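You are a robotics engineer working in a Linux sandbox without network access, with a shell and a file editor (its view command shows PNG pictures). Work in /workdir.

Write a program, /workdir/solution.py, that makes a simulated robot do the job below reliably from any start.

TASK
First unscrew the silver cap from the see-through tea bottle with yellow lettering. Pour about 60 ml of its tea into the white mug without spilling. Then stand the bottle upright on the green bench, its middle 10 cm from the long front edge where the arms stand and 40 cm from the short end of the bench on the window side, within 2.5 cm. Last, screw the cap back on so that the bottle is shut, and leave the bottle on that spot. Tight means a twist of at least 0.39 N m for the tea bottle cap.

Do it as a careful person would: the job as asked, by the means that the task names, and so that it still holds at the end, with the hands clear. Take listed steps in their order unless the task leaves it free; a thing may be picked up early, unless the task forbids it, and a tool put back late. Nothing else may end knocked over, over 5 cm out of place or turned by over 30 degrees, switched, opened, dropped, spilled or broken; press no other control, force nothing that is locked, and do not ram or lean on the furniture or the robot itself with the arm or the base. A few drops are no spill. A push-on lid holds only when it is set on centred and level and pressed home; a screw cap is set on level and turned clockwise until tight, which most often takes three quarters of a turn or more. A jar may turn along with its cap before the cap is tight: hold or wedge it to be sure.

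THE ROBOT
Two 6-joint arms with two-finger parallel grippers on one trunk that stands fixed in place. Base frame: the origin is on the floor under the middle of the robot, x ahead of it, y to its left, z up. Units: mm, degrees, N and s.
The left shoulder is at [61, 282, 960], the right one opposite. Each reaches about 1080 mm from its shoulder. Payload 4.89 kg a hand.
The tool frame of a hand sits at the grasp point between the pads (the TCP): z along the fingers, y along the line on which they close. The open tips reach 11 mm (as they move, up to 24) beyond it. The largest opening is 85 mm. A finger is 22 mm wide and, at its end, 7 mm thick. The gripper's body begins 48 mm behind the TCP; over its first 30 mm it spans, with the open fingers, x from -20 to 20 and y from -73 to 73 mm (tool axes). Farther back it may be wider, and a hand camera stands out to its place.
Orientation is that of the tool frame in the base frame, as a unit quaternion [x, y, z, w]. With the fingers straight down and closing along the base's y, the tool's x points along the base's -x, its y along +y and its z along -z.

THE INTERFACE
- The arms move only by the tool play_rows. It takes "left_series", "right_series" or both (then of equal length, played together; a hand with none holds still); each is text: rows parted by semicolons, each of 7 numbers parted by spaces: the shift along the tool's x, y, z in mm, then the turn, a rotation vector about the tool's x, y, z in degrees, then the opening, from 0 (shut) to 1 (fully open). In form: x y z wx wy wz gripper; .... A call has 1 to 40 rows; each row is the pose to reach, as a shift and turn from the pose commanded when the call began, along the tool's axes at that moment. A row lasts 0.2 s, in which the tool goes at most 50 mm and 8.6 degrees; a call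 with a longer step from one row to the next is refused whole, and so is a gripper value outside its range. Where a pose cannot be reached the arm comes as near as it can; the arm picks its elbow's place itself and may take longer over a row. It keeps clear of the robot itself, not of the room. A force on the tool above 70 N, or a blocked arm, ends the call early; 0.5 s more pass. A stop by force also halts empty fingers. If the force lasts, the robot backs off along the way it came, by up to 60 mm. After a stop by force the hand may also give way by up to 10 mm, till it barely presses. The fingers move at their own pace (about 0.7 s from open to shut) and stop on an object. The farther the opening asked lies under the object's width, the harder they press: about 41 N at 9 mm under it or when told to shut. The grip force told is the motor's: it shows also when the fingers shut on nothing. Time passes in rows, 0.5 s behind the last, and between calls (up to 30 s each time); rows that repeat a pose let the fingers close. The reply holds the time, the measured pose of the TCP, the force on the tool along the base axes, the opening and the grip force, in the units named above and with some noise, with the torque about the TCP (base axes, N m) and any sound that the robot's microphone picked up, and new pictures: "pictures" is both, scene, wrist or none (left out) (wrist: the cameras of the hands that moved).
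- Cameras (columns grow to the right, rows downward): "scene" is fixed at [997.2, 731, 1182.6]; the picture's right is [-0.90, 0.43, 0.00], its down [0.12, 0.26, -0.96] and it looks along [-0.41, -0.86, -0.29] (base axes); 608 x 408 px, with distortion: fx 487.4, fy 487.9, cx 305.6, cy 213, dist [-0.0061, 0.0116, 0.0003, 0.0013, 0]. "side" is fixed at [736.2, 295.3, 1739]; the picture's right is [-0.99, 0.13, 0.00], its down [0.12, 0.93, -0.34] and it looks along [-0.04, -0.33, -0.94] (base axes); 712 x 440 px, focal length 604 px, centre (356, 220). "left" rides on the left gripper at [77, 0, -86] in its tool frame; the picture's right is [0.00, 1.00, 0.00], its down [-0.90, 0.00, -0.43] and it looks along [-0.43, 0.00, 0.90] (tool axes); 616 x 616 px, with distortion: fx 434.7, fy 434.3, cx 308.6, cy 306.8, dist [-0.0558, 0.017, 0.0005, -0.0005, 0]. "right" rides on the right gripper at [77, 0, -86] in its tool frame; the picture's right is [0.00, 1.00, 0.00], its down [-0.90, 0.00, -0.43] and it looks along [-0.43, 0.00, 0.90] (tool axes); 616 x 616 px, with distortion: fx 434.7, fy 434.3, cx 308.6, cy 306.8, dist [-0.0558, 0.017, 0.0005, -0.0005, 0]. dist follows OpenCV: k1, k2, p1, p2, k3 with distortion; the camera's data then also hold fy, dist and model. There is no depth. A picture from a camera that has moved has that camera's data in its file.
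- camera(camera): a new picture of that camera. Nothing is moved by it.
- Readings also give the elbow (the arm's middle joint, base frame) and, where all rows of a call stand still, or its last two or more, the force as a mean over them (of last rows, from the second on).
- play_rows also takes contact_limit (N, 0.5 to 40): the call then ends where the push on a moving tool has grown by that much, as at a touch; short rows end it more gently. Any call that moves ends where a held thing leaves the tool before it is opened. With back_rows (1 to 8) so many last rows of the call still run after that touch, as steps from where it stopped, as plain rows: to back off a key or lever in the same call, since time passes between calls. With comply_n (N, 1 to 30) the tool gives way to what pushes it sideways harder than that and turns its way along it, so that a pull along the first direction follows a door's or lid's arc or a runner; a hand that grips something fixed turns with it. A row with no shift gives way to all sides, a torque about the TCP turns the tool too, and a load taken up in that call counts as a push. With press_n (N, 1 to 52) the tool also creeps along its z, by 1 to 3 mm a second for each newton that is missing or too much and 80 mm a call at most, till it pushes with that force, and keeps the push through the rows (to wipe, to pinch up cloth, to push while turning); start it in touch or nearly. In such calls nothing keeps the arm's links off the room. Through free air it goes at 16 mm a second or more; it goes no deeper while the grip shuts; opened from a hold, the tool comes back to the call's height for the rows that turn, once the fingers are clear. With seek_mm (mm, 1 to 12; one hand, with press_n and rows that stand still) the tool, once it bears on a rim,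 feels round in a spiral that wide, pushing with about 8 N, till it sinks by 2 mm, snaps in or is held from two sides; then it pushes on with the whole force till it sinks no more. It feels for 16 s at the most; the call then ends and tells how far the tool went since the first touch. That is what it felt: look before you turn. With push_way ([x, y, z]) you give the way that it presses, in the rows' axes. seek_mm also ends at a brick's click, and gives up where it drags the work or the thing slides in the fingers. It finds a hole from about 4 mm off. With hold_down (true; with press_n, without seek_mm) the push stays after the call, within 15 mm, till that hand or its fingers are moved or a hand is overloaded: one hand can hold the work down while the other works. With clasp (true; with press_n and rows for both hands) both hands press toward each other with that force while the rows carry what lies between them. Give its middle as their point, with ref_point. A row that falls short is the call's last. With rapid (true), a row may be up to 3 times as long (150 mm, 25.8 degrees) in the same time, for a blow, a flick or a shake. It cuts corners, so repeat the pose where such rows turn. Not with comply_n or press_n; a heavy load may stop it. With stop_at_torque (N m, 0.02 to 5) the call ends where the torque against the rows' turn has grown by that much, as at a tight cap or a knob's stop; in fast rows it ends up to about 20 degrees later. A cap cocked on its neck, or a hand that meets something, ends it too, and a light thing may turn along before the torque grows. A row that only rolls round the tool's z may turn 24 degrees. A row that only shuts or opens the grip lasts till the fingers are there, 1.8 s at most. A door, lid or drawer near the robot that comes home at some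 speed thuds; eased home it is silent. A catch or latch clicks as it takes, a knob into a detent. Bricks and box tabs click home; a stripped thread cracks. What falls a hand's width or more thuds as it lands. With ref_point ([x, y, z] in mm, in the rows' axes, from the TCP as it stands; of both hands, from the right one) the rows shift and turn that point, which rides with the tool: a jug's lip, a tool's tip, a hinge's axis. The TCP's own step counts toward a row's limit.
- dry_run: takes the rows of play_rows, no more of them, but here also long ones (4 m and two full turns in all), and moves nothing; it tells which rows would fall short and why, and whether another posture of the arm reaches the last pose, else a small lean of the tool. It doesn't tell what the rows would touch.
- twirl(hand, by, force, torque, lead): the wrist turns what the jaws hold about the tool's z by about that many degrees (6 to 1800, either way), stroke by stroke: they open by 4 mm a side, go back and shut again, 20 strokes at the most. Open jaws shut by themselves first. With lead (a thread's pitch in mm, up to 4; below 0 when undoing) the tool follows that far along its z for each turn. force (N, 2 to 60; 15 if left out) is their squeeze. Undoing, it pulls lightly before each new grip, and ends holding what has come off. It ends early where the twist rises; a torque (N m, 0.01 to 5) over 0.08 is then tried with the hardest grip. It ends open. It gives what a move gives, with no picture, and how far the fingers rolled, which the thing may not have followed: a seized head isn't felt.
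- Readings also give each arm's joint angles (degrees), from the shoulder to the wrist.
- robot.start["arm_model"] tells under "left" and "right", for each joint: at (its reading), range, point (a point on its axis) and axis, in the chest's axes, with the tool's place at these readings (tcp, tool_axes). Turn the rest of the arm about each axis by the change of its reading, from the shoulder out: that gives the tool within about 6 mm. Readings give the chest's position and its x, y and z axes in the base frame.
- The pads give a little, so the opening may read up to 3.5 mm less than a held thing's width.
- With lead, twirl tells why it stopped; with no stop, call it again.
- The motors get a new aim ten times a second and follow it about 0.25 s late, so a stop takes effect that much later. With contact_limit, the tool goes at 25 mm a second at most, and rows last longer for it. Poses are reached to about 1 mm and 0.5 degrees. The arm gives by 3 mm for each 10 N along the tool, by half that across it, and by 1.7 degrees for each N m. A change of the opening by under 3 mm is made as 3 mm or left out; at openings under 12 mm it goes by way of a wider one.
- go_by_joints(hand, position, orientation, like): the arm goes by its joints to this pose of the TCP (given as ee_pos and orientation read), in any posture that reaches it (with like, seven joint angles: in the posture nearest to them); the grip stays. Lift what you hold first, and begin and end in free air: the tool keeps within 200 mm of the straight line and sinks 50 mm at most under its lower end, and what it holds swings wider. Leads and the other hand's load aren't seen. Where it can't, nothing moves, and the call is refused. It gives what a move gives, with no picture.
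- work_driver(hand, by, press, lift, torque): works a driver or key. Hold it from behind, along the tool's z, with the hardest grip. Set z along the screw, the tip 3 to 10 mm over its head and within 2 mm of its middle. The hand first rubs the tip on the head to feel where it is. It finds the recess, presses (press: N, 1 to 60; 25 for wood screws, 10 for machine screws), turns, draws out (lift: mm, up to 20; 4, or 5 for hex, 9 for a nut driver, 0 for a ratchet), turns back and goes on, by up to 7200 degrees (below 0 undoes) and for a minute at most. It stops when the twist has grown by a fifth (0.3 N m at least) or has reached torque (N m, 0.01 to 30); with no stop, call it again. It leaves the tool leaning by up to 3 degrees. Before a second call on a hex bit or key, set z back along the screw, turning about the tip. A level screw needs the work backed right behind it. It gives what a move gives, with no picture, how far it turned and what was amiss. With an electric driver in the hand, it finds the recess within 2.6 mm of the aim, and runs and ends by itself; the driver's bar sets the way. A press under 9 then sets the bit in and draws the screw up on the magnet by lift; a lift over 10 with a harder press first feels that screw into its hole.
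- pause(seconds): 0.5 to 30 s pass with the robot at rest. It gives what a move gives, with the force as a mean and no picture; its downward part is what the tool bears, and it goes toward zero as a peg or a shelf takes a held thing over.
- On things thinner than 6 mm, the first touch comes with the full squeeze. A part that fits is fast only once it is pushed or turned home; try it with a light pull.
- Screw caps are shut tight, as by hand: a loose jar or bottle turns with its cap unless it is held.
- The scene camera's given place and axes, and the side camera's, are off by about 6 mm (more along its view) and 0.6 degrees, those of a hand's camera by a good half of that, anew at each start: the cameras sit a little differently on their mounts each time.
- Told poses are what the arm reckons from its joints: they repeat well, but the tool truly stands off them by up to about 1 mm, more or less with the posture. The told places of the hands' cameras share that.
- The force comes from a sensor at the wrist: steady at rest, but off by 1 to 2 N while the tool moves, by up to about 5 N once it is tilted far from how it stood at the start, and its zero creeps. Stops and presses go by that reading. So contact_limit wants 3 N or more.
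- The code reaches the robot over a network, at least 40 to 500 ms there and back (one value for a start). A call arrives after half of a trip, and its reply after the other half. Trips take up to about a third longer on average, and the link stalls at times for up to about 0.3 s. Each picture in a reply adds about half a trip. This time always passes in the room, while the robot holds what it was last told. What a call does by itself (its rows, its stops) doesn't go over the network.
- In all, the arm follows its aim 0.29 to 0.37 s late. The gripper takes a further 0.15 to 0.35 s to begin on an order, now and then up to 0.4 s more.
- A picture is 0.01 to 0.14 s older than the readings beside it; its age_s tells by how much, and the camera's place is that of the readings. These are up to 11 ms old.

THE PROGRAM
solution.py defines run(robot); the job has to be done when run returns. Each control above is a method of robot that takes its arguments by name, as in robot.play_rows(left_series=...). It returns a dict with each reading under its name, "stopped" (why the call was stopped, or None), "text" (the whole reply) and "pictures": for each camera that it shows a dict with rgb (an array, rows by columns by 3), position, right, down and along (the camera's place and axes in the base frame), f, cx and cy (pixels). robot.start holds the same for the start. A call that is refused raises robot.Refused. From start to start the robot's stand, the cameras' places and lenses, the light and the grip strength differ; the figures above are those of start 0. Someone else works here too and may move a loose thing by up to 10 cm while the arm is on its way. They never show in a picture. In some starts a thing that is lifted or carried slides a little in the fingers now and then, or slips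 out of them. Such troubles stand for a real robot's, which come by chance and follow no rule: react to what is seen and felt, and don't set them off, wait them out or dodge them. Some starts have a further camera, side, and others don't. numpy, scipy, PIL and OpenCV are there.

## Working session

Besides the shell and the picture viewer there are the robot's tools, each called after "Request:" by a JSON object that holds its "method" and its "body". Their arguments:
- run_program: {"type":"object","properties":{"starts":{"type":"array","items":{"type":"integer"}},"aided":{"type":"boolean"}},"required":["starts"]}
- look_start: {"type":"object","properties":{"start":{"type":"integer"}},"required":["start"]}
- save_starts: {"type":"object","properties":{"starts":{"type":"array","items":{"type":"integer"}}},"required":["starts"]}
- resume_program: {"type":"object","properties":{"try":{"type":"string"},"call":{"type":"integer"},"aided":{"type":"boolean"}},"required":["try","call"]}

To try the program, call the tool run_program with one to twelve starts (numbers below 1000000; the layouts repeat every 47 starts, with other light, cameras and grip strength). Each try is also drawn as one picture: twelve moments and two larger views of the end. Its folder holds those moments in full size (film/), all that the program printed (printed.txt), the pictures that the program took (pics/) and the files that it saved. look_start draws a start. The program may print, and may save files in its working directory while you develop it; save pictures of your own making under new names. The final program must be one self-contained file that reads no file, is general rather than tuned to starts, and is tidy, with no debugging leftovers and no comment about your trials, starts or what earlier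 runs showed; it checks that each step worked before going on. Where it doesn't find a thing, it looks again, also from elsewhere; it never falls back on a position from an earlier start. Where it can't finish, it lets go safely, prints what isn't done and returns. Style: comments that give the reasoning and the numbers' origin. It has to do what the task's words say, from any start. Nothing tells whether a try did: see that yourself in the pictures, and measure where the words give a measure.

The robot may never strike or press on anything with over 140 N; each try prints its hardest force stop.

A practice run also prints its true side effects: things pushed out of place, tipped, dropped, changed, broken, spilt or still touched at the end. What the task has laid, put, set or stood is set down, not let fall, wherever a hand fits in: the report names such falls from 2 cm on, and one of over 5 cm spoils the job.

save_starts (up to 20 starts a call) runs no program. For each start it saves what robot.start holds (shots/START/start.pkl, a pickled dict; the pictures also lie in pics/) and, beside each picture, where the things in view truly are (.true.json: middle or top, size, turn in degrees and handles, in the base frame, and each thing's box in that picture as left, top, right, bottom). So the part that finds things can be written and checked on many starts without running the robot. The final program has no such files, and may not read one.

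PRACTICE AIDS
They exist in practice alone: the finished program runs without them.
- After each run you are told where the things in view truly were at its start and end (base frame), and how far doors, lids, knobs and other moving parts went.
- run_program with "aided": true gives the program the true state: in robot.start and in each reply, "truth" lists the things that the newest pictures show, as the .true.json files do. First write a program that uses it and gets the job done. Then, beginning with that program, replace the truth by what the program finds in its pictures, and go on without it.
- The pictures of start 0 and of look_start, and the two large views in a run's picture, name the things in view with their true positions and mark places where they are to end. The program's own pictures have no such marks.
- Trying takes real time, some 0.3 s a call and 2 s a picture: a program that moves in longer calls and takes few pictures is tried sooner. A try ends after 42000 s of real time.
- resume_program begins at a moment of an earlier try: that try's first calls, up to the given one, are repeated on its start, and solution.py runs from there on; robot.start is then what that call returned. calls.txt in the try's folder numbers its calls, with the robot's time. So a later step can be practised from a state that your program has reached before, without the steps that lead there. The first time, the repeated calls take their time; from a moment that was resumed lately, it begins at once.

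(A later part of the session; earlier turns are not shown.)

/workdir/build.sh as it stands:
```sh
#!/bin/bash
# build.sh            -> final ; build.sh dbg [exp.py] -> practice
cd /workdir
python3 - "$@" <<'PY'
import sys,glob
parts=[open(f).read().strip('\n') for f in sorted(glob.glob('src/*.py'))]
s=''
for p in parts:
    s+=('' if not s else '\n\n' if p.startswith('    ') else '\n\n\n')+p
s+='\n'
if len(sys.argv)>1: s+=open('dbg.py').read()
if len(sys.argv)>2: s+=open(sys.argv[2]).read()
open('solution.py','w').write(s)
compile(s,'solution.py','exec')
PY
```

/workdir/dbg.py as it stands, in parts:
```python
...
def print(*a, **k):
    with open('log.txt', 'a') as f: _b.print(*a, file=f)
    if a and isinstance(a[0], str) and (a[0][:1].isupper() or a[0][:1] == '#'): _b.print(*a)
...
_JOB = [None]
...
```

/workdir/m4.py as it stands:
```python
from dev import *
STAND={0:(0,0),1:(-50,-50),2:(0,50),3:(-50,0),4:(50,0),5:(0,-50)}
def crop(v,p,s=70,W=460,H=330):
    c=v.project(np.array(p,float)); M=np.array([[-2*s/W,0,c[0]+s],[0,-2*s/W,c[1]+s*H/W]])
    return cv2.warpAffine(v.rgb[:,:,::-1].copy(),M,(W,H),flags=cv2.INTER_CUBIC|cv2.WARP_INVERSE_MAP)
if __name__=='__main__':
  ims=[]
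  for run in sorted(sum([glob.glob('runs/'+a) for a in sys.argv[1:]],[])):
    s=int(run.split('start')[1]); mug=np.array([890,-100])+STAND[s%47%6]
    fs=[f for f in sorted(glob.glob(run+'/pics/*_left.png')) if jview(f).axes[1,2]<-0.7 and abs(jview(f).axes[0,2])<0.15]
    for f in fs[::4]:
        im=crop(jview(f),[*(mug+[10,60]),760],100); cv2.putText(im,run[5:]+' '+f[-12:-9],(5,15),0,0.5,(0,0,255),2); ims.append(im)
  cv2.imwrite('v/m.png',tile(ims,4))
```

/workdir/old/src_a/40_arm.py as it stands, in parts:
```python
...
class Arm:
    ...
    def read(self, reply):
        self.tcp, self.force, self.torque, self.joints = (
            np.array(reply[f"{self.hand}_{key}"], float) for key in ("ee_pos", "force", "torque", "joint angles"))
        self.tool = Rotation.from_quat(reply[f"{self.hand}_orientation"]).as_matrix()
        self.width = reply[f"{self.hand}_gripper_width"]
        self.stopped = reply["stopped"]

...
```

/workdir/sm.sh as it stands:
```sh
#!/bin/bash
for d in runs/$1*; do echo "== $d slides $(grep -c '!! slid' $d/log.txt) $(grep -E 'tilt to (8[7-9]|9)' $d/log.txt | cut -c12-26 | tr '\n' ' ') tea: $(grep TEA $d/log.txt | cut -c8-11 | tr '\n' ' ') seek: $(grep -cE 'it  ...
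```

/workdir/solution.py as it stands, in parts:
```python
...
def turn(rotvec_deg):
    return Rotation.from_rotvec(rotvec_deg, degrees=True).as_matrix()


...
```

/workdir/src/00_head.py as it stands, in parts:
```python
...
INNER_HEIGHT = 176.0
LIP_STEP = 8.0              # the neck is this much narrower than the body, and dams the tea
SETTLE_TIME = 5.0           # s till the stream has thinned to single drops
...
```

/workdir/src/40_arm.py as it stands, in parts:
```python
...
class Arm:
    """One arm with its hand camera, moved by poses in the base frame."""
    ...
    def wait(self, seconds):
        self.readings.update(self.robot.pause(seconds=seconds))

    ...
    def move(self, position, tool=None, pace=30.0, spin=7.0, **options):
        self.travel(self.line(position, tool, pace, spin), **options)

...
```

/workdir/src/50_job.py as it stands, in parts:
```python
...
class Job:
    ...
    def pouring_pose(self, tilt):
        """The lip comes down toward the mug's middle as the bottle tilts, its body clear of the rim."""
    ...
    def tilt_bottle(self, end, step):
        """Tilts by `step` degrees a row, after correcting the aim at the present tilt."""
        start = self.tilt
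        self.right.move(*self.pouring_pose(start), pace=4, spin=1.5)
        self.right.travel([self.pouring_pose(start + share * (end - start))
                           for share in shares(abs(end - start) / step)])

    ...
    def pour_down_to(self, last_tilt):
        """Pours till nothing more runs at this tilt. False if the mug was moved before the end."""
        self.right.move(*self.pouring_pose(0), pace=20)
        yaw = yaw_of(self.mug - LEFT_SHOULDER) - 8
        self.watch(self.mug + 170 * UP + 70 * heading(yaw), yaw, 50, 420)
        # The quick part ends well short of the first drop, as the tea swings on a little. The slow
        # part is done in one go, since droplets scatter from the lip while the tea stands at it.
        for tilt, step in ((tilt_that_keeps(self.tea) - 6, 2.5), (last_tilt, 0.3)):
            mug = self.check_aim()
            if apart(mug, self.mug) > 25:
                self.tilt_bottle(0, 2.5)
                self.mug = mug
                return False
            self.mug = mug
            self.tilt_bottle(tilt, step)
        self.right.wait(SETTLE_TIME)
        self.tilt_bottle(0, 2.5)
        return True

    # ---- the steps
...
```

```bash
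cd /workdir && cat src/10_camera.py src/20_models.py; grep -E "q 0\.6[0-4]" -B2 -A2 runs/035_start31/log.txt | cut -c1-200
```

```text
# ---------------------------------------------------------------- cameras and outline fitting

def unit(v):
    return v / np.linalg.norm(v, axis=-1, keepdims=True)


def turn(rotvec_deg):
    return Rotation.from_rotvec(rotvec_deg, degrees=True).as_matrix()


class View:
    """One picture with its camera. `axes` holds right, down and along as columns."""

    def __init__(self, picture):
        self.rgb = np.asarray(picture["rgb"])
        self.place = np.array(picture["position"], float)
        self.axes = np.column_stack([picture[k] for k in ("right", "down", "along")])
        self.f = np.array([picture["f"], picture.get("fy", picture["f"])], float)
        self.centre = np.array([picture["cx"], picture["cy"]], float)
        self.dist = np.array(picture.get("dist", np.zeros(5)), float)
        self.free = np.ones(self.rgb.shape[:2], np.float32)      # 0 where the own hand is in the way
        self.smooth = cv2.GaussianBlur(self.rgb.astype(np.float32), (0, 0), 0.8)
        # On a log scale an edge has the same strength in dim and in bright light.
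        self.log = np.log(self.smooth + 20.0)
        self.grey = self.log.mean(axis=2)

    def project(self, points):
        local = (points - self.place) @ self.axes
        depth = np.maximum(local[..., 2], 1.0)
        x, y = np.clip(local[..., 0] / depth, -2, 2), np.clip(local[..., 1] / depth, -2, 2)
        k1, k2, p1, p2, k3 = self.dist
        r2 = x * x + y * y
        k = 1 + r2 * (k1 + r2 * (k2 + r2 * k3))
        bent = np.stack([x * k + 2 * p1 * x * y + p2 * (r2 + 2 * x * x),
                         y * k + p1 * (r2 + 2 * y * y) + 2 * p2 * x * y], axis=-1)
        return bent * self.f + self.centre

    def on_plane(self, pixels, height):
        """Where the lines of sight through these pixels meet a level plane."""
        lens = np.array([[self.f[0], 0, self.centre[0]], [0, self.f[1], self.centre[1]], [0, 0, 1]])
        flat = cv2.undistortPoints(pixels.reshape(-1, 1, 2).astype(float), lens, self.dist)[:, 0]
        rays = np.column_stack([flat, np.ones(len(flat))]) @ self.axes.T
        return self.place + rays * (height - self.place[2]) / np.minimum(rays[:, 2:], -1e-3)

    def ratio(self, a, b):
        """The log ratio of two colour channels (0 red, 1 green, 2 blue), which shade leaves alone."""
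        return self.log[..., a] - self.log[..., b]


def sample(image, pixels, border=cv2.BORDER_REPLICATE):
    """The image's values at any array of (column, row) positions."""
    flat = pixels.reshape(-1, 2).astype(np.float32)
    count = len(flat)
    flat = np.vstack([flat, np.zeros((-count % 1024, 2), np.float32)])    # remap wants a grid
    values = cv2.remap(image, flat.reshape(-1, 1024, 2), None, cv2.INTER_LINEAR, borderMode=border)
    return values.reshape((-1,) + image.shape[2:])[:count].reshape(pixels.shape[:-1] + image.shape[2:])


class Outline:
    """Fits a model's edges to a picture.

    model(params) takes rows of parameters and gives, for each row, the edge points, their
    tangents and a direction out of the thing (all in 3D), and which points count. `looks` gives
    for each point the mix of log red, green and blue that is higher inside (zeros: any change).
    """
    STRONG = 0.04       # a slope per pixel that is surely an edge: four times the grain's

    def __init__(self, view, model, looks):
        self.view, self.model, self.looks = view, model, looks

    def pixels(self, params):
        points, tangents, outward, counts = self.model(np.atleast_2d(params))
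        at = self.view.project(points)
        along = self.view.project(points + 0.5 * tangents) - at
        normal = unit(np.stack([along[..., 1], -along[..., 0]], axis=-1) + 1e-9)
        side = np.sum((self.view.project(points + 0.5 * outward) - at) * normal, axis=-1)
        seen = counts & (sample(self.view.free, at, cv2.BORDER_CONSTANT) > 0.99)
        return at, normal * np.where(side < 0, -1, 1)[..., None], seen

    def slope(self, at, normal, reach, looks):
        """How steeply the colour changes across the edge, per pixel."""
        step = sample(self.view.log, at - reach * normal) - sample(self.view.log, at + reach * normal)
        step = step / (2 * min(reach, 1.5))          # an edge is about 3 px wide
        return np.where(looks.any(axis=-1), (looks * step).sum(axis=-1), np.sqrt((step ** 2).mean(axis=-1)))

    def score(self, params, reach=1.0):
        """For each row, the share of the visible outline that lies on an edge."""
        at, normal, seen = self.pixels(params)
        hit = np.clip(self.slope(at, normal, reach, self.looks) / self.STRONG, 0, 1)
        return (hit * seen).sum(axis=-1) / np.maximum(seen.sum(axis=-1), 0.25 * seen.shape[-1])

    def refine(self, params, prior, spread, reaches=(5, 3, 2, 2)):
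        """Gauss-Newton steps onto the nearest good edges; `spread` is the prior's uncertainty."""
        params, spread = np.array(params, float), np.asarray(spread, float)
        for reach in reaches:
            nudged = np.vstack([params, params + 0.01 * np.eye(len(params))])
            at, normal, seen = self.pixels(nudged)
            jacobian = np.sum((at[1:] - at[0]) * normal[0], axis=-1).T / 0.01
            offsets = np.arange(-reach, reach + 0.01, 0.25)
            line = at[0][:, None] + offsets[:, None] * normal[0][:, None]
            slope = self.slope(line, normal[0][:, None], 0.75, self.looks[:, None])
            peak = np.zeros(slope.shape, bool)
            peak[:, 1:-1] = (slope[:, 1:-1] >= slope[:, :-2]) & (slope[:, 1:-1] >= slope[:, 2:])
            merit = peak * np.sqrt(np.maximum(slope, 0)) * np.exp(-0.5 * (offsets / reach) ** 2)
            best = merit.argmax(axis=1)
            miss = offsets[best]
            rows = np.arange(len(best))
            trust = seen[0] * (merit[rows, best] > 0) * np.clip(slope[rows, best] / self.STRONG, 0, 1)
            change = np.zeros(len(params))
            for _ in range(6):                       # reweighting drops points on foreign edges
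                weight = trust / (1 + ((miss - jacobian @ change) / (0.3 * reach)) ** 2)
                change = np.linalg.solve((jacobian.T * weight) @ jacobian + np.diag(spread ** -2.0),
                                         (jacobian.T * weight) @ miss + (prior - params) / spread ** 2)
            params += change
        return params

    def search(self, prior, spread, candidates, reach=2.5, keep=6):
        """Refines the best few of the candidates; gives the winner and its score."""
        prior, candidates = np.asarray(prior, float), np.asarray(candidates, float)
        scores = np.concatenate([self.score(candidates[i:i + 400], reach)
                                 for i in range(0, len(candidates), 400)])
        reaches = (2 * reach, reach, 2, 2)
        fits = np.array([self.refine(c, prior, spread, reaches)
                         for c in candidates[np.argsort(-scores)[:keep]]])
        scores = self.score(fits)
        return fits[scores.argmax()], float(scores.max())


def grid(centre, *ranges):
    """All combinations of offsets from `centre`; a range is (half width, step) or None."""
    axes = [[0.0] if r is None else np.arange(-r[0], r[0] + 1e-6, r[1]) for r in ranges]
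    return np.asarray(centre, float) + np.array(list(itertools.product(*axes)))
# ---------------------------------------------------------------- what the things look like

ANY, LIGHTER, DARKER = np.zeros(3), np.full(3, 1 / 3), np.full(3, -1 / 3)
SMOKY = np.array([1.0, -2.0, 0.0])      # darker, and less green where the bottle mirrors the room
REDDER = np.array([0.4, 0.0, 0.0])      # the bottle's floor against the mat, too strong to count in full


def finger_edges():
    """The sharp edges of the two open finger pads in the tool frame, as measured in pictures."""
    edges = [((-11, 42.5, -20), (-11, 42.5, 4), (-1, 0, 0), DARKER, 14),        # pad, far edge
             ((-6, 42.5, 10.2), (6, 42.5, 10.2), (0, 0, 1), DARKER, 8),         # pad, tip
             ((11, 43.75, -24), (11, 43.75, 5), (0, -1, 0), LIGHTER, 12),       # strip, inner edge
             ((11, 49, -24), (11, 49, -10), (0, 1, 0), LIGHTER, 6),             # strip, outer edge
             ((11, 44.5, 6.9), (11, 48.2, 6.9), (0, 0, 1), ANY, 5),             # strip, tip
             ((7.7, 44.5, -27.8), (7.7, 48.2, -27.8), (-1, 0, 0), LIGHTER, 6)]  # strip, heel
    rows = []
    for start, end, outward, look, count in edges:
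        for mirror in np.array([[1, 1, 1], [1, -1, 1]]):
            rows += [[p * mirror, unit(np.subtract(end, start)) * mirror, outward * mirror, look]
                     for p in np.linspace(start, end, count)]
    return np.array(rows).swapaxes(0, 1)


def mount_error(view, tcp, tool):
    """How far the told place of a hand camera is off, from where its own open fingers show.

    The told place is off by some 3 mm, but the jaws pass the bottle with only 1 mm a side.
    Gives a shift and a turn in the tool's axes, and the score of the fit.
    """
    points, tangents, outward, looks = finger_edges()
    camera = (view.place - tcp) @ tool

    def model(params):
        moved = (points - camera - params[:, None, :3]) @ turn(params[:, 3:]) + camera
        return tcp + moved @ tool.T, tangents @ tool.T, outward @ tool.T, True

    candidates = grid(np.zeros(6), (10, 1), (7, 1), (14, 2), None, None, None)
    return Outline(view, model, looks).search(np.zeros(6), [3, 2.5, 4.5, 0.35, 0.35, 0.35], candidates,
                                              reach=4, keep=12)


def hand_mask(view, tcp, tool, opening):
    """1 where the picture is free of this hand's fingers and palm."""
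    free = np.ones(view.rgb.shape[:2], np.uint8)
    half, tip = opening / 2, 12 + 0.4 * (MAX_OPENING - opening)
    pad = [(x, half + y, z) for x in (-12, 12) for y, z in ((-0.7, tip), (8, tip), (-0.7, -30), (22, -8), (35, -45))]
    link = [(x, y, z) for x in (-20, 20) for y, z in ((half + 5, -27), (half + 18, -30), (22, -55), (75, -55))]
    palm = [(x, y, z) for x in (-20, 20) for y in (-30, 30) for z in (-52, -60)]
    for part in (pad, link, palm):
        for mirror in ((1, 1, 1), (1, -1, 1)):
            pixels = view.project(tcp + (np.array(part) * mirror) @ tool.T)
            cv2.fillConvexPoly(free, cv2.convexHull(pixels.round().astype(np.int32)), 0)
    return free.astype(np.float32)


def amber(view):
    """Tea: far redder than blue, and redder than green, which the yellow cloth and letters aren't."""
    return (view.ratio(0, 2) > 0.7) & (view.ratio(0, 1) > 0.1) & (view.ratio(1, 2) > 0.45)


def pale(view):
    """White or silver: little colour, and lighter than most of the picture."""
    return (np.ptp(view.log, axis=2) < 0.3) & (view.grey > np.median(view.grey))


class Lathe:
    """The outline of a turned shape, from any side.

    `walls` are (radius, height) pairs joined by a surface whose two outlines show; `rings` are
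    circular edges, with the span of their angle counted from the side that faces the camera.
    Both end with their number of points and how they look inside. `patch` marks a colour that
    shows on the axis at `patch_height`, which tells where to try the outline. `least_score` parts
    a true fit from a chance one; the fewer edges a shape has, the better it fits by chance.
    """

    def __init__(self, walls, rings, patch, patch_height, least_score):
        self.patch, self.patch_height, self.least_score = patch, patch_height, least_score
        rows = []
        for (r0, h0), (r1, h1), count, look in walls:
            lean = (r0 - r1) / (h1 - h0)
            rows += [(r, h, lean, side, *look) for side in (-1, 1)
                     for r, h in np.linspace((r0, h0), (r1, h1), count)]
        self.wall_count = len(rows)
        for r, h, (first, last), count, look in rings:
            rows += [(r, h, 0, angle, *look) for angle in np.radians(np.linspace(first, last, count))]
        rows = np.array(rows)
        (self.radius, self.height, self.lean, self.angle), self.looks = rows[:, :4].T, rows[:, 4:]

    def edges(self, view, foot, axis):
        """Edge points for rows of foot points and axes, as Outline wants them."""
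        foot, axis = np.broadcast_arrays(foot[:, None], np.atleast_2d(axis)[:, None])
        sight = view.place - foot
        above = np.sum(sight * axis, axis=-1)
        level = sight - above[..., None] * axis
        front = unit(level)
        # A wall's outline lies where the line of sight grazes it.
        graze = (self.radius - self.lean * (above - self.height)) / np.linalg.norm(level, axis=-1)
        wall = np.arange(len(self.radius)) < self.wall_count
        angle = np.where(wall, self.angle * np.arccos(np.clip(graze, -1, 1)), self.angle)[..., None]
        radial = np.cos(angle) * front + np.sin(angle) * np.cross(axis, front)
        points = foot + self.height[:, None] * axis + self.radius[:, None] * radial
        outward = radial + self.lean[:, None] * axis
        tangents = np.where(wall[:, None], unit(np.cross(outward, view.place - points)), np.cross(axis, radial))
        # The far side of a ring shows only from above it.
        shows = np.where(wall, np.abs(graze) < 0.97, (np.cos(self.angle) > 0) | (above > self.height + 10))
        return points, tangents, outward, shows

    def outline(self, view, placed):
        """`placed` turns rows of parameters into foot points and axes."""
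        return Outline(view, lambda params: self.edges(view, *placed(params)), self.looks)


# Sizes as measured in close pictures.
BODY_WALLS = [((42.2, 8), (42.2, 150), 30, SMOKY), ((40.9, 155), (36.9, 159), 3, SMOKY)]
BODY_RINGS = [(40.8, 1, (-75, 75), 16, SMOKY), (40, 4.7, (-70, 70), 16, REDDER)]
OPEN_BOTTLE = Lathe(BODY_WALLS + [((35.3, 162), (35.3, 178), 5, SMOKY)],
                    BODY_RINGS + [(34.8, 179.7, (0, 345), 24, ANY)], amber, 10, 0.65)
SHUT_BOTTLE = Lathe(BODY_WALLS + [((39.9, 165), (39.9, 179), 4, ANY)],
                    BODY_RINGS + [(39.7, 180.7, (0, 345), 24, ANY), (39.7, 163, (-75, 75), 12, ANY)], amber, 10, 0.65)
MUG = Lathe([((39.6, 8), (39.6, 90), 12, LIGHTER)],
            [(39.6, 94.7, (110, 250), 20, LIGHTER), (35.7, 94.7, (0, 345), 24, DARKER),
             (38, 2, (-60, 60), 12, LIGHTER)], pale, 80, 0.75)
CAP = Lathe([], [(39.2, 18, (90, 270), 30, LIGHTER), (39.2, 18, (-80, 80), 20, ANY),
                 (39.5, 0, (-50, 50), 12, ANY)], pale, CAP_HEIGHT, 0.82)
> pour_down_to 145.1 call 65 91.30008762735096
   p_14_left_check_aim 154.4 MUG [890.4 -51.8 760.9] q 0.92 ([890.0, -68.0, 807.0], 0)
   p_14_left_check_aim 154.4 held OPEN_BOTTLE mid [12.   0.2 -2.4] axis [89.7  0.2 -0.1] q 0.61 (array([9. , 0.1, 0.6]), 0)
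   tilt to 81.10 got 81.03 154.4 164.6
   p_15_left_check_aim 166.2 MUG [890.3 -51.6 761.3] q 0.92 ([890.0, -68.0, 807.0], 0)
```

```bash
cd /workdir && cp -r src old/src_d && python3 - <<'E'
import re
p='src/50_job.py'; s=open(p).read()
s=s.replace("(last_tilt, 0.3)):\n","(last_tilt - 0.3, 0.3)):\n")
s=s.replace("""            self.tilt_bottle(tilt, step)
        self.right.wait(SETTLE_TIME)
""","""            self.tilt_bottle(tilt, step)
        # A long turn ends up to 0.4 degrees off, which is 6 ml; a short one ends within 0.1.
        self.right.move(*self.pouring_pose(last_tilt))
        self.right.wait(SETTLE_TIME)
""")
open(p,'w').write(s)
p='src/00_head.py'; s=open(p).read()
s=s.replace("LIP_STEP = 8.0              # the neck is this much narrower than the body, and dams the tea",
            "LIP_STEP = 8.3              # the neck is this much narrower than the body, and dams the tea")
open(p,'w').write(s)
p='src/20_models.py'; s=open(p).read()
s=s.replace("pale, 80, 0.75)","pale, 80, 0.7)")
open(p,'w').write(s)
p='dbg.py'; s=open(p).read()
s+='''
_w = Arm.wait
def _w2(self, seconds):
    _w(self, seconds)
    if seconds == SETTLE_TIME: print('   tilt to 9x.xx got %.2f' % _JOB[0].tilt)
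Arm.wait = _w2
'''
open(p,'w').write(s)
E
./build.sh dbg; awk 'length>118' src/*.py; cat x13.py
```

```text
                self.camera_place, self.camera_axes = self.camera_place + error[:3], turn(error[3:]) @ self.camera_axes
def run(robot):
    j,L,R,r=resumed(robot,1,0)
    first=j.tea; j.pour_down_to(tilt_that_keeps(j.tea-60)); j.stand_bottle(j.goal); j.hold_bottle(); print('Poured',first-j.tea,'of',first)
```

Request:
{"method": "run_program", "body": {"starts": [36,37,38,39,40,41]}}

```text
start 36: the program ran to its end; ended at 350 s after 177 calls; force stops 0; side effects: none; picture: runs/036_start36/film.png
truly, at the start (base frame, mm): tea bottle middle [690.0, 30.0, 850.0], turned -90.0 degrees; mug middle [840.0, -118.0, 807.0], turned -90.0 degrees; right bench end top [730.0, 90.0, 760.0], turned -90.0 degrees; tea bottle cap middle [690.0, 30.0, 933.0], turned -90.0 degrees; microfibre cloth middle [729.0, -178.0, 763.0], its own corners [[670.0, -115.0, 765.0], [669.0, -231.0, 765.0], [784.0, -240.0, 763.0], [786.0, -123.0, 763.0]], 100% lying open; power bank middle [655.0, 320.0, 771.0], turned -98.0 degrees; used blue glove middle [767.0, 420.0, 813.0]; teal scrap pail middle [764.0, 424.0, 813.0], turned -90.0 degrees; earphone middle [693.0, 412.0, 767.0], turned -85.0 degrees; earphone cord middle [761.0, 312.0, 761.0]
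truly, at the end (base frame, mm): tea bottle middle [702.0, 101.0, 850.0], turned -90.0 degrees; mug middle [840.0, -118.0, 807.0], turned -90.0 degrees; right bench end top [730.0, 90.0, 760.0], turned -90.0 degrees; tea bottle cap middle [702.0, 101.0, 934.0], turned -19.0 degrees; power bank middle [655.0, 320.0, 771.0], turned -98.0 degrees; microfibre cloth middle [729.0, -178.0, 763.0], its own corners [[670.0, -115.0, 765.0], [669.0, -231.0, 765.0], [784.0, -240.0, 763.0], [786.0, -123.0, 763.0]], 100% lying open; earphone cord middle [761.0, 312.0, 761.0]; parts scale tare button middle [884.0, 5.0, 779.0], slid to -0.0 (shut 0.0, open 2.0); used blue glove middle [767.0, 420.0, 813.0]; teal scrap pail middle [764.0, 424.0, 813.0], turned -90.0 degrees; earphone middle [693.0, 412.0, 767.0], turned -85.0 degrees; earphone jack middle [866.0, 250.0, 763.0], turned -90.0 degrees
truly, parts that move: parts scale tare button slides from 0 (shut) to 2 (open) mm: -0 at the start, -0 to -0 on the way, -0 at the end; top right parts cabinet drawer slides from 0 (shut) to 125 (open) mm: 0 at the start, 0 to 0 on the way, 0 at the end; second right parts cabinet drawer slides from 0 (shut) to 125 (open) mm: 0 at the start, 0 to 0 on the way, 0 at the end; top third parts cabinet drawer slides from 0 (shut) to 125 (open) mm: 0 at the start, 0 to 0 on the way, 0 at the end; second third parts cabinet drawer slides from 0 (shut) to 125 (open) mm: 0 at the start, 0 to 0 on the way, 0 at the end; third right parts cabinet drawer slides from 0 (shut) to 125 (open) mm: 0 at the start, 0 to 0 on the way, 0 at the end; third third parts cabinet drawer slides from 0 (shut) to 125 (open) mm: 0 at the start, 0 to 0 on the way, 0 at the end; bottom right parts cabinet drawer slides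 from 0 (shut) to 125 (open) mm: 0 at the start, 0 to 0 on the way, 0 at the end
Poured 58 ml of 79.
The cap is tight: 0.69 N m after 266 degrees.
The shut bottle stands 1 mm from its spot.
Done.

start 37: the program ran to its end; ended at 319 s after 175 calls; force stops 0; side effects: none; picture: runs/036_start37/film.png
truly, at the start (base frame, mm): tea bottle middle [790.0, 30.0, 850.0], turned -90.0 degrees; mug middle [940.0, -118.0, 807.0], turned -90.0 degrees; right bench end top [830.0, 90.0, 760.0], turned -90.0 degrees; tea bottle cap middle [790.0, 30.0, 933.0], turned -90.0 degrees; power bank middle [755.0, 320.0, 771.0], turned -98.0 degrees; earphone middle [793.0, 412.0, 767.0], turned -85.0 degrees; used blue glove middle [867.0, 420.0, 813.0]; teal scrap pail middle [864.0, 424.0, 813.0], turned -90.0 degrees; earphone cord middle [861.0, 312.0, 761.0]; microfibre cloth middle [829.0, -178.0, 763.0], its own corners [[770.0, -115.0, 765.0], [769.0, -231.0, 765.0], [884.0, -240.0, 763.0], [886.0, -123.0, 763.0]], 100% lying open
truly, at the end (base frame, mm): tea bottle middle [802.0, 99.0, 850.0], turned -86.0 degrees; mug middle [940.0, -118.0, 807.0], turned -90.0 degrees; right bench end top [830.0, 90.0, 760.0], turned -90.0 degrees; tea bottle cap middle [802.0, 99.0, 934.0], turned -22.0 degrees; power bank middle [755.0, 320.0, 771.0], turned -98.0 degrees; microfibre cloth middle [829.0, -178.0, 763.0], its own corners [[770.0, -115.0, 765.0], [769.0, -231.0, 765.0], [884.0, -240.0, 763.0], [886.0, -123.0, 763.0]], 100% lying open; earphone cord middle [861.0, 312.0, 761.0]; parts scale tare button middle [984.0, 5.0, 779.0], slid to -0.0 (shut 0.0, open 2.0); used blue glove middle [867.0, 420.0, 813.0]; teal scrap pail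 middle [864.0, 424.0, 813.0], turned -90.0 degrees; earphone middle [793.0, 412.0, 767.0], turned -85.0 degrees; earphone jack middle [966.0, 250.0, 763.0], turned -90.0 degrees
truly, parts that move: parts scale tare button slides from 0 (shut) to 2 (open) mm: -0 at the start, -0 to -0 on the way, -0 at the end; top right parts cabinet drawer slides from 0 (shut) to 125 (open) mm: 0 at the start, 0 to 0 on the way, 0 at the end; second right parts cabinet drawer slides from 0 (shut) to 125 (open) mm: 0 at the start, 0 to 0 on the way, 0 at the end; top third parts cabinet drawer slides from 0 (shut) to 125 (open) mm: 0 at the start, 0 to 0 on the way, 0 at the end; second third parts cabinet drawer slides from 0 (shut) to 125 (open) mm: 0 at the start, 0 to 0 on the way, 0 at the end; third right parts cabinet drawer slides from 0 (shut) to 125 (open) mm: 0 at the start, 0 to 0 on the way, 0 at the end; third third parts cabinet drawer slides from 0 (shut) to 125 (open) mm: 0 at the start, 0 to 0 on the way, 0 at the end; bottom right parts cabinet drawer slides from 0 (shut) to 125 (open) mm: 0 at the start, 0 to 0 on the way, 0 at the end
Poured 61 ml of 97.
The cap is tight: 0.66 N m after 266 degrees.
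The shut bottle stands 3 mm from its spot.
Done.

start 38: the program ran to its end; ended at 365 s after 176 calls; force stops 0; side effects: none; picture: runs/036_start38/film.png
truly, at the start (base frame, mm): tea bottle middle [740.0, -20.0, 850.0], turned -90.0 degrees; mug middle [890.0, -168.0, 807.0], turned -90.0 degrees; right bench end top [780.0, 40.0, 760.0], turned -90.0 degrees; tea bottle cap middle [740.0, -20.0, 933.0], turned -90.0 degrees; power bank middle [705.0, 270.0, 771.0], turned -98.0 degrees; used blue glove middle [817.0, 370.0, 813.0]; teal scrap pail middle [814.0, 374.0, 813.0], turned -90.0 degrees; earphone middle [743.0, 362.0, 767.0], turned -85.0 degrees; earphone cord middle [811.0, 262.0, 761.0]
truly, at the end (base frame, mm): tea bottle middle [751.0, 52.0, 850.0], turned -90.0 degrees; mug middle [890.0, -168.0, 807.0], turned -90.0 degrees; right bench end top [780.0, 40.0, 760.0], turned -90.0 degrees; tea bottle cap middle [751.0, 52.0, 934.0], turned -17.0 degrees; power bank middle [705.0, 270.0, 771.0], turned -98.0 degrees; microfibre cloth middle [779.0, -228.0, 763.0], its own corners [[720.0, -165.0, 765.0], [719.0, -281.0, 765.0], [834.0, -290.0, 763.0], [836.0, -173.0, 763.0]], 100% lying open; earphone cord middle [811.0, 262.0, 761.0]; parts scale tare button middle [934.0, -45.0, 779.0], slid to -0.0 (shut 0.0, open 2.0); teal scrap pail middle [814.0, 374.0, 813.0], turned -90.0 degrees; earphone middle [743.0, 362.0, 767.0], turned -85.0 degrees; earphone jack middle [916.0, 200.0, 763.0], turned -90.0 degrees
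truly, parts that move: parts scale tare button slides from 0 (shut) to 2 (open) mm: -0 at the start, -0 to -0 on the way, -0 at the end; top right parts cabinet drawer slides from 0 (shut) to 125 (open) mm: 0 at the start, 0 to 0 on the way, 0 at the end; second right parts cabinet drawer slides from 0 (shut) to 125 (open) mm: 0 at the start, 0 to 0 on the way, 0 at the end; top third parts cabinet drawer slides from 0 (shut) to 125 (open) mm: 0 at the start, 0 to 0 on the way, 0 at the end; second third parts cabinet drawer slides from 0 (shut) to 125 (open) mm: 0 at the start, 0 to 0 on the way, 0 at the end; third right parts cabinet drawer slides from 0 (shut) to 125 (open) mm: 0 at the start, 0 to 0 on the way, 0 at the end; third third parts cabinet drawer slides from 0 (shut) to 125 (open) mm: 0 at the start, 0 to 0 on the way, 0 at the end; bottom right parts cabinet drawer slides from 0 (shut) to 125 (open) mm: 0 at the start, 0 to 0 on the way, 0 at the end
Poured 60 ml of 78.
The cap is tight: 0.65 N m after 264 degrees.
The shut bottle stands 1 mm from its spot.
Done.

start 39: the program ran to its end; ended at 366 s after 176 calls; force stops 0; side effects: none; picture: runs/036_start39/film.png
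truly, at the start (base frame, mm): tea bottle middle [690.0, 30.0, 850.0], turned -90.0 degrees; mug middle [840.0, -118.0, 807.0], turned -90.0 degrees; right bench end top [730.0, 90.0, 760.0], turned -90.0 degrees; tea bottle cap middle [690.0, 30.0, 933.0], turned -90.0 degrees; power bank middle [655.0, 320.0, 771.0], turned -98.0 degrees; used blue glove middle [767.0, 420.0, 813.0]; earphone middle [693.0, 412.0, 767.0], turned -85.0 degrees; teal scrap pail middle [764.0, 424.0, 813.0], turned -90.0 degrees; earphone cord middle [761.0, 312.0, 761.0]; microfibre cloth middle [729.0, -178.0, 763.0], its own corners [[670.0, -115.0, 765.0], [669.0, -231.0, 765.0], [784.0, -240.0, 763.0], [786.0, -123.0, 763.0]], 100% lying open; phone middle [706.0, 548.0, 764.0], turned -102.0 degrees
truly, at the end (base frame, mm): tea bottle middle [701.0, 102.0, 850.0], turned -88.0 degrees; mug middle [840.0, -118.0, 807.0], turned -90.0 degrees; right bench end top [730.0, 90.0, 760.0], turned -90.0 degrees; tea bottle cap middle [701.0, 102.0, 934.0], turned -13.0 degrees; power bank middle [655.0, 320.0, 771.0], turned -98.0 degrees; microfibre cloth middle [729.0, -178.0, 763.0], its own corners [[670.0, -115.0, 765.0], [669.0, -231.0, 765.0], [784.0, -240.0, 763.0], [786.0, -123.0, 763.0]], 100% lying open; earphone cord middle [761.0, 312.0, 761.0]; parts scale tare button middle [884.0, 5.0, 779.0], slid to -0.0 (shut 0.0, open 2.0); used blue glove middle [767.0, 420.0, 813.0]; teal scrap pail middle [764.0, 424.0, 813.0], turned -90.0 degrees; earphone middle [693.0, 412.0, 767.0], turned -85.0 degrees; earphone jack middle [866.0, 250.0, 763.0], turned -90.0 degrees
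truly, parts that move: parts scale tare button slides from 0 (shut) to 2 (open) mm: -0 at the start, -0 to -0 on the way, -0 at the end; top left parts cabinet drawer slides from 0 (shut) to 125 (open) mm: 0 at the start, 0 to 0 on the way, 0 at the end; second left parts cabinet drawer slides from 0 (shut) to 125 (open) mm: 0 at the start, 0 to 0 on the way, 0 at the end; third left parts cabinet drawer slides from 0 (shut) to 125 (open) mm: 0 at the start, 0 to 0 on the way, 0 at the end; bottom left parts cabinet drawer slides from 0 (shut) to 125 (open) mm: 0 at the start, 0 to 0 on the way, 0 at the end; top right parts cabinet drawer slides from 0 (shut) to 125 (open) mm: 0 at the start, 0 to 0 on the way, 0 at the end; second right parts cabinet drawer slides from 0 (shut) to 125 (open) mm: 0 at the start, 0 to 0 on the way, 0 at the end; top third parts cabinet drawer slides from 0 (shut) to 125 (open) mm: 0 at the start, 0 to 0 on the way, 0 at the end
Poured 63 ml of 98.
The cap is tight: 0.68 N m after 266 degrees.
The shut bottle stands 2 mm from its spot.
Done.

start 40: the program ran to its end; ended at 303 s after 175 calls; force stops 0; side effects: none; picture: runs/036_start40/film.png
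truly, at the start (base frame, mm): tea bottle middle [790.0, 30.0, 850.0], turned -90.0 degrees; mug middle [940.0, -118.0, 807.0], turned -90.0 degrees; right bench end top [830.0, 90.0, 760.0], turned -90.0 degrees; tea bottle cap middle [790.0, 30.0, 933.0], turned -90.0 degrees; microfibre cloth middle [829.0, -178.0, 763.0], its own corners [[770.0, -115.0, 765.0], [769.0, -231.0, 765.0], [884.0, -240.0, 763.0], [886.0, -123.0, 763.0]], 100% lying open
truly, at the end (base frame, mm): tea bottle middle [801.0, 102.0, 850.0], turned -86.0 degrees; mug middle [940.0, -118.0, 807.0], turned -90.0 degrees; right bench end top [830.0, 90.0, 760.0], turned -90.0 degrees; tea bottle cap middle [801.0, 102.0, 934.0], turned -16.0 degrees; power bank middle [755.0, 320.0, 771.0], turned -98.0 degrees; microfibre cloth middle [829.0, -178.0, 763.0], its own corners [[770.0, -115.0, 765.0], [769.0, -231.0, 765.0], [884.0, -240.0, 763.0], [886.0, -123.0, 763.0]], 100% lying open; earphone cord middle [861.0, 312.0, 761.0]; parts scale tare button middle [984.0, 5.0, 779.0], slid to -0.0 (shut 0.0, open 2.0); used blue glove middle [867.0, 420.0, 813.0]; teal scrap pail middle [864.0, 424.0, 813.0], turned -90.0 degrees; earphone middle [793.0, 412.0, 767.0], turned -85.0 degrees; earphone jack middle [966.0, 250.0, 763.0], turned -90.0 degrees
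truly, parts that move: parts scale tare button slides from 0 (shut) to 2 (open) mm: -0 at the start, -0 to -0 on the way, -0 at the end; top right parts cabinet drawer slides from 0 (shut) to 125 (open) mm: 0 at the start, 0 to 0 on the way, 0 at the end; second right parts cabinet drawer slides from 0 (shut) to 125 (open) mm: 0 at the start, 0 to 0 on the way, 0 at the end; top third parts cabinet drawer slides from 0 (shut) to 125 (open) mm: 0 at the start, 0 to 0 on the way, 0 at the end; second third parts cabinet drawer slides from 0 (shut) to 125 (open) mm: 0 at the start, 0 to 0 on the way, 0 at the end; third right parts cabinet drawer slides from 0 (shut) to 125 (open) mm: 0 at the start, 0 to 0 on the way, 0 at the end; third third parts cabinet drawer slides from 0 (shut) to 125 (open) mm: 0 at the start, 0 to 0 on the way, 0 at the end; top second parts cabinet drawer slides from 0 (shut) to 125 (open) mm: 0 at the start, 0 to 0 on the way, 0 at the end
Poured 67 ml of 107.
The cap is tight: 0.66 N m after 265 degrees.
The shut bottle stands 1 mm from its spot.
Done.

start 41: the program ran to its end; ended at 338 s after 176 calls; force stops 0; side effects: none; picture: runs/036_start41/film.png
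truly, at the start (base frame, mm): tea bottle middle [740.0, -20.0, 850.0], turned -90.0 degrees; mug middle [890.0, -168.0, 807.0], turned -90.0 degrees; right bench end top [780.0, 40.0, 760.0], turned -90.0 degrees; tea bottle cap middle [740.0, -20.0, 933.0], turned -90.0 degrees; power bank middle [705.0, 270.0, 771.0], turned -98.0 degrees; earphone middle [743.0, 362.0, 767.0], turned -85.0 degrees; used blue glove middle [817.0, 370.0, 813.0]; earphone cord middle [811.0, 262.0, 761.0]; teal scrap pail middle [814.0, 374.0, 813.0], turned -90.0 degrees
truly, at the end (base frame, mm): tea bottle middle [751.0, 50.0, 850.0], turned -88.0 degrees; mug middle [890.0, -168.0, 807.0], turned -90.0 degrees; right bench end top [780.0, 40.0, 760.0], turned -90.0 degrees; tea bottle cap middle [751.0, 50.0, 934.0], turned -18.0 degrees; power bank middle [705.0, 270.0, 771.0], turned -98.0 degrees; microfibre cloth middle [779.0, -228.0, 763.0], its own corners [[720.0, -165.0, 765.0], [719.0, -281.0, 765.0], [834.0, -290.0, 763.0], [836.0, -173.0, 763.0]], 100% lying open; earphone cord middle [811.0, 262.0, 761.0]; parts scale tare button middle [934.0, -45.0, 779.0], slid to -0.0 (shut 0.0, open 2.0); used blue glove middle [817.0, 370.0, 813.0]; teal scrap pail middle [814.0, 374.0, 813.0], turned -90.0 degrees; earphone middle [743.0, 362.0, 767.0], turned -85.0 degrees; earphone jack middle [916.0, 200.0, 763.0], turned -90.0 degrees
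truly, parts that move: parts scale tare button slides from 0 (shut) to 2 (open) mm: -0 at the start, -0 to -0 on the way, -0 at the end; top right parts cabinet drawer slides from 0 (shut) to 125 (open) mm: 0 at the start, 0 to 0 on the way, 0 at the end; second right parts cabinet drawer slides from 0 (shut) to 125 (open) mm: 0 at the start, 0 to 0 on the way, 0 at the end; top third parts cabinet drawer slides from 0 (shut) to 125 (open) mm: 0 at the start, 0 to 0 on the way, 0 at the end; second third parts cabinet drawer slides from 0 (shut) to 125 (open) mm: 0 at the start, 0 to 0 on the way, 0 at the end; third right parts cabinet drawer slides from 0 (shut) to 125 (open) mm: 0 at the start, 0 to 0 on the way, 0 at the end; third third parts cabinet drawer slides from 0 (shut) to 125 (open) mm: 0 at the start, 0 to 0 on the way, 0 at the end; bottom right parts cabinet drawer slides from 0 (shut) to 125 (open) mm: 0 at the start, 0 to 0 on the way, 0 at the end
Poured 62 ml of 86.
The cap is tight: 0.65 N m after 264 degrees.
The shut bottle stands 1 mm from its spot.
Done.
```

```bash
cd /workdir; ./sm.sh 036; for d in runs/036*; do grep -E "9x.xx|pour_down_to" $d/log.txt | tr '\n' ' '; echo; done; cat m5.py; python3 m5.py '036*'; ls -t v | head -3
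```

```text
== runs/036_start36 slides 0 92.60 got 92.70 9x.xx got 92.90  tea: 80.0 78.6 77.5 21.8 22.1 18.8  seek: 1/2 lowq: BOTTLE q 0.66  mincap 0.95 minmug 0.76
== runs/036_start37 slides 0 90.75 got 90.83 9x.xx got 90.83  tea: 96.4 96.7 87.0 36.8 34.9 33.8  seek: 1/2 lowq:  mincap 0.91 minmug 0.89
== runs/036_start38 slides 0 92.70 got 92.46 9x.xx got 93.10  tea: 80.6 78.4 75.3 20.7 18.2 16.6  seek: 1/2 lowq: BOTTLE q 0.68  mincap 0.91 minmug 0.90
== runs/036_start39 slides 0 90.64 got 90.52 9x.xx got 91.20  tea: 100. 98.9 94.4 36.2 35.1 34.6  seek: 1/2 lowq: BOTTLE q 0.66  mincap 0.92 minmug 0.91
== runs/036_start40 slides 0 89.94 got 89.96 9x.xx got 90.24  tea: 110. 107. 101. 40.1 40.1 38.5  seek: 0/2 lowq:  mincap 0.94 minmug 0.92
== runs/036_start41 slides 0 91.77 got 91.91 9x.xx got 92.27  tea: 85.0 86.1 74.5 25.2 23.8 21.8  seek: 0/2 lowq:  mincap 0.91 minmug 0.92
> pour_down_to 129.3 call 65 92.89819349313039    tilt to 9x.xx got 92.90 
> pour_down_to 118.4 call 65 91.04765258057941    tilt to 9x.xx got 90.83 
> pour_down_to 134.0 call 65 92.99617738181905    tilt to 9x.xx got 93.10 
> pour_down_to 135.7 call 65 90.93539493817    tilt to 9x.xx got 91.20 
> pour_down_to 113.9 call 65 90.23928523900848    tilt to 9x.xx got 90.24 
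> pour_down_to 119.0 call 65 92.06542597722796    tilt to 9x.xx got 92.27 
from dev import *
from m4 import STAND
ims=[]
for run in sorted(sum([glob.glob('runs/'+a) for a in sys.argv[1:]],[])):
    s=int(run.split('start')[1]); mug=np.array([890,-100])+STAND[s%47%6]
    v=jview(run+'/pics/000_scene.png'); fs=sorted(glob.glob(run+'/film/*.png'))
    c=v.project(np.array([*(mug+[0,30]),770.])); s=170*v.f[0]/np.linalg.norm(v.place-[*mug,760]); W,H=460,260
    for f in (fs[0],fs[-1]):
        im=cv2.imread(f); k=im.shape[1]/v.rgb.shape[1]
        M=np.array([[2*s/W,0,c[0]-s],[0,2*s/W,c[1]-s*H/W]])*k
        im=cv2.warpAffine(im,M,(W,H),flags=cv2.INTER_CUBIC|cv2.WARP_INVERSE_MAP); cv2.putText(im,run[5:]+' '+f.split('/')[-1],(5,15),0,0.5,(0,0,255),2); ims.append(im)
cv2.imwrite('v/m.png',tile(ims,4))
m.png
m2.png
a.png
```

View /workdir/v/m.png

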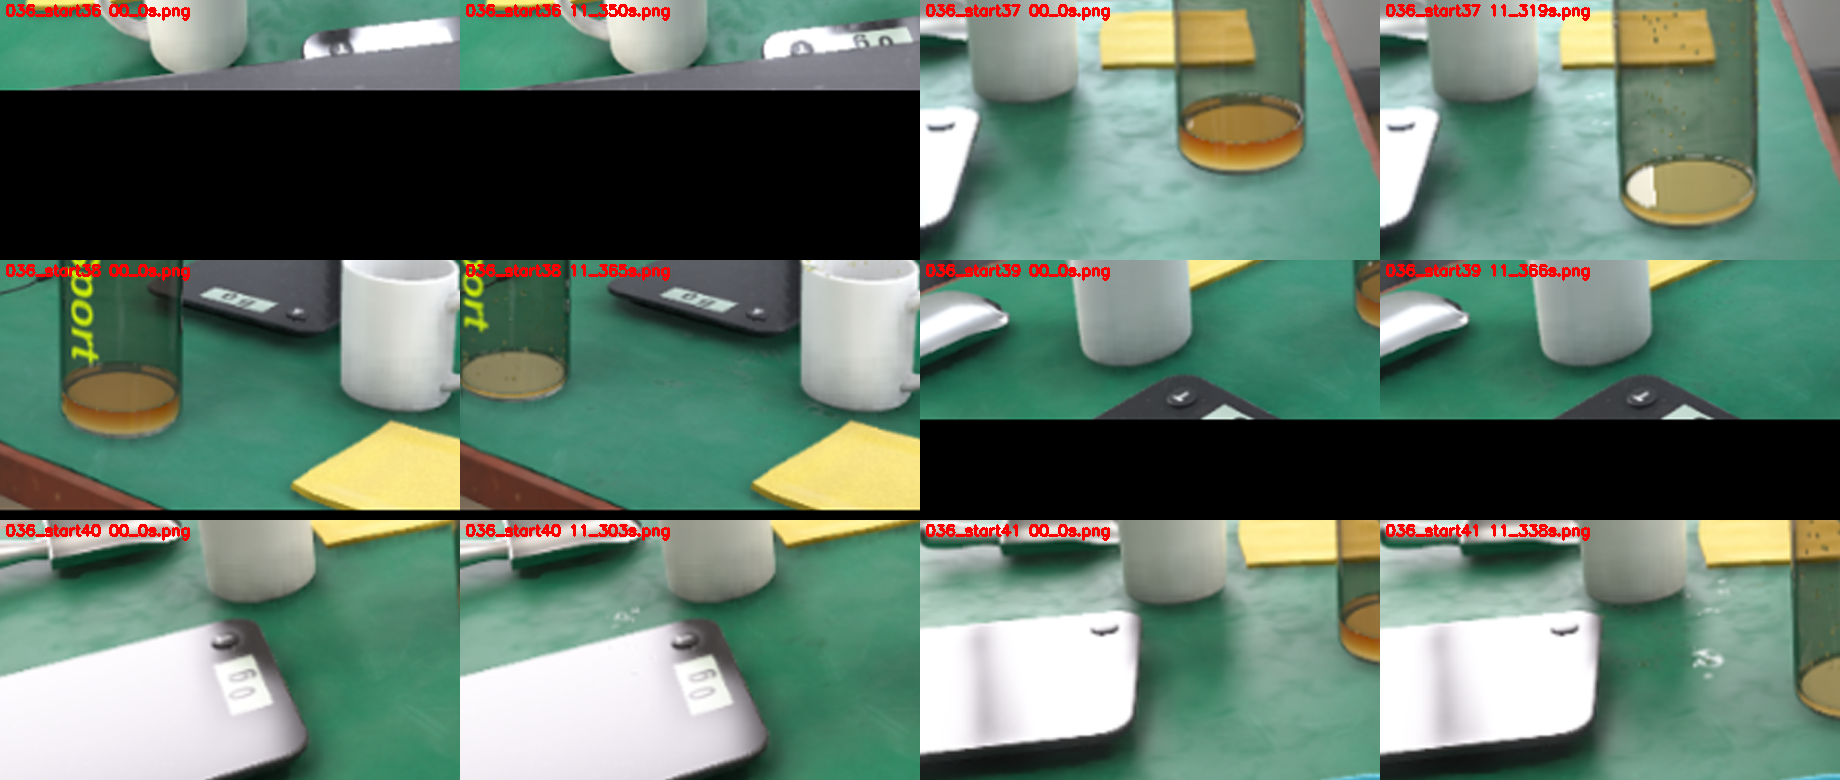

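```bash
cd /workdir && python3 - <<'E'
p='src/50_job.py'; s=open(p).read()
s=s.replace("# A long turn ends up to 0.4 degrees off, which is 6 ml; a short one ends within 0.1.","# A long turn ends up to 0.4 degrees off, which is 6 ml; a short one mends most of that.")
open(p,'w').write(s)
p='src/00_head.py'; s=open(p).read()
s=s.replace("LIP_STEP = 8.3 ","LIP_STEP = 8.2 ")
open(p,'w').write(s)
p='src/40_arm.py'; s=open(p).read()
s=s.replace("""                self.camera_place, self.camera_axes = self.camera_place + error[:3], turn(error[3:]) @ self.camera_axes
""","""                self.camera_place = self.camera_place + error[:3]
                self.camera_axes = turn(error[3:]) @ self.camera_axes
""")
open(p,'w').write(s)
E
./build.sh; wc solution.py; python3 -m pyflakes solution.py 2>&1 | head; grep -n "def choose_cap_spot" -A22 solution.py; cp solution.py old/final_v2.py
```

```text
 1145  7128 57978 solution.py
python3.13: No module named pyflakes
810:    def choose_cap_spot(self):
811-        """Picks bare mat where the cap is in nobody's way. False if it hardly fits anywhere."""
812-        self.stand_by()
813-        spots = grid(self.on_bench(220, 450), (180, 5), (300, 5), None)
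814-        room = room_on_mat(self.left.look(), spots, self.corner, self.bench_axes)
815-        room *= (left_reaches(spots + 250 * UP) & ~self.in_the_way(spots, self.goal, spare=15)
816-                 & ~self.in_the_way(spots, self.bottle, spare=15))
817-        # Room beyond 65 mm is of no use to the open fingers. Then it is best to stay near the
818-        # bottle's spot, on the side away from the right arm.
819-        best = np.argmax(np.minimum(room, 65) - 0.03 * apart(spots, self.on_bench(*np.add(SPOT, 70))))
820-        if room[best] > 50:
821-            self.cap_spot = spots[best]
822-        return room[best] > 50
823-
824-    def turn_cap(self, degrees):
825-        """Turns the left hand along the thread, anticlockwise above 0."""
826-        self.left.travel([(self.left.tcp + share * degrees / 360 * THREAD_PITCH * UP,
827-                           turn(share * degrees * UP) @ self.left.tool) for share in shares(abs(degrees) / 8)])
828-
829-    def grip_cap(self, expected, raised, yaw, heights):
830-        """Comes down on the cap, with a look from each of the heights above it. False if it isn't there."""
831-        expected = self.over(expected, raised)
832-        for height in heights:
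```

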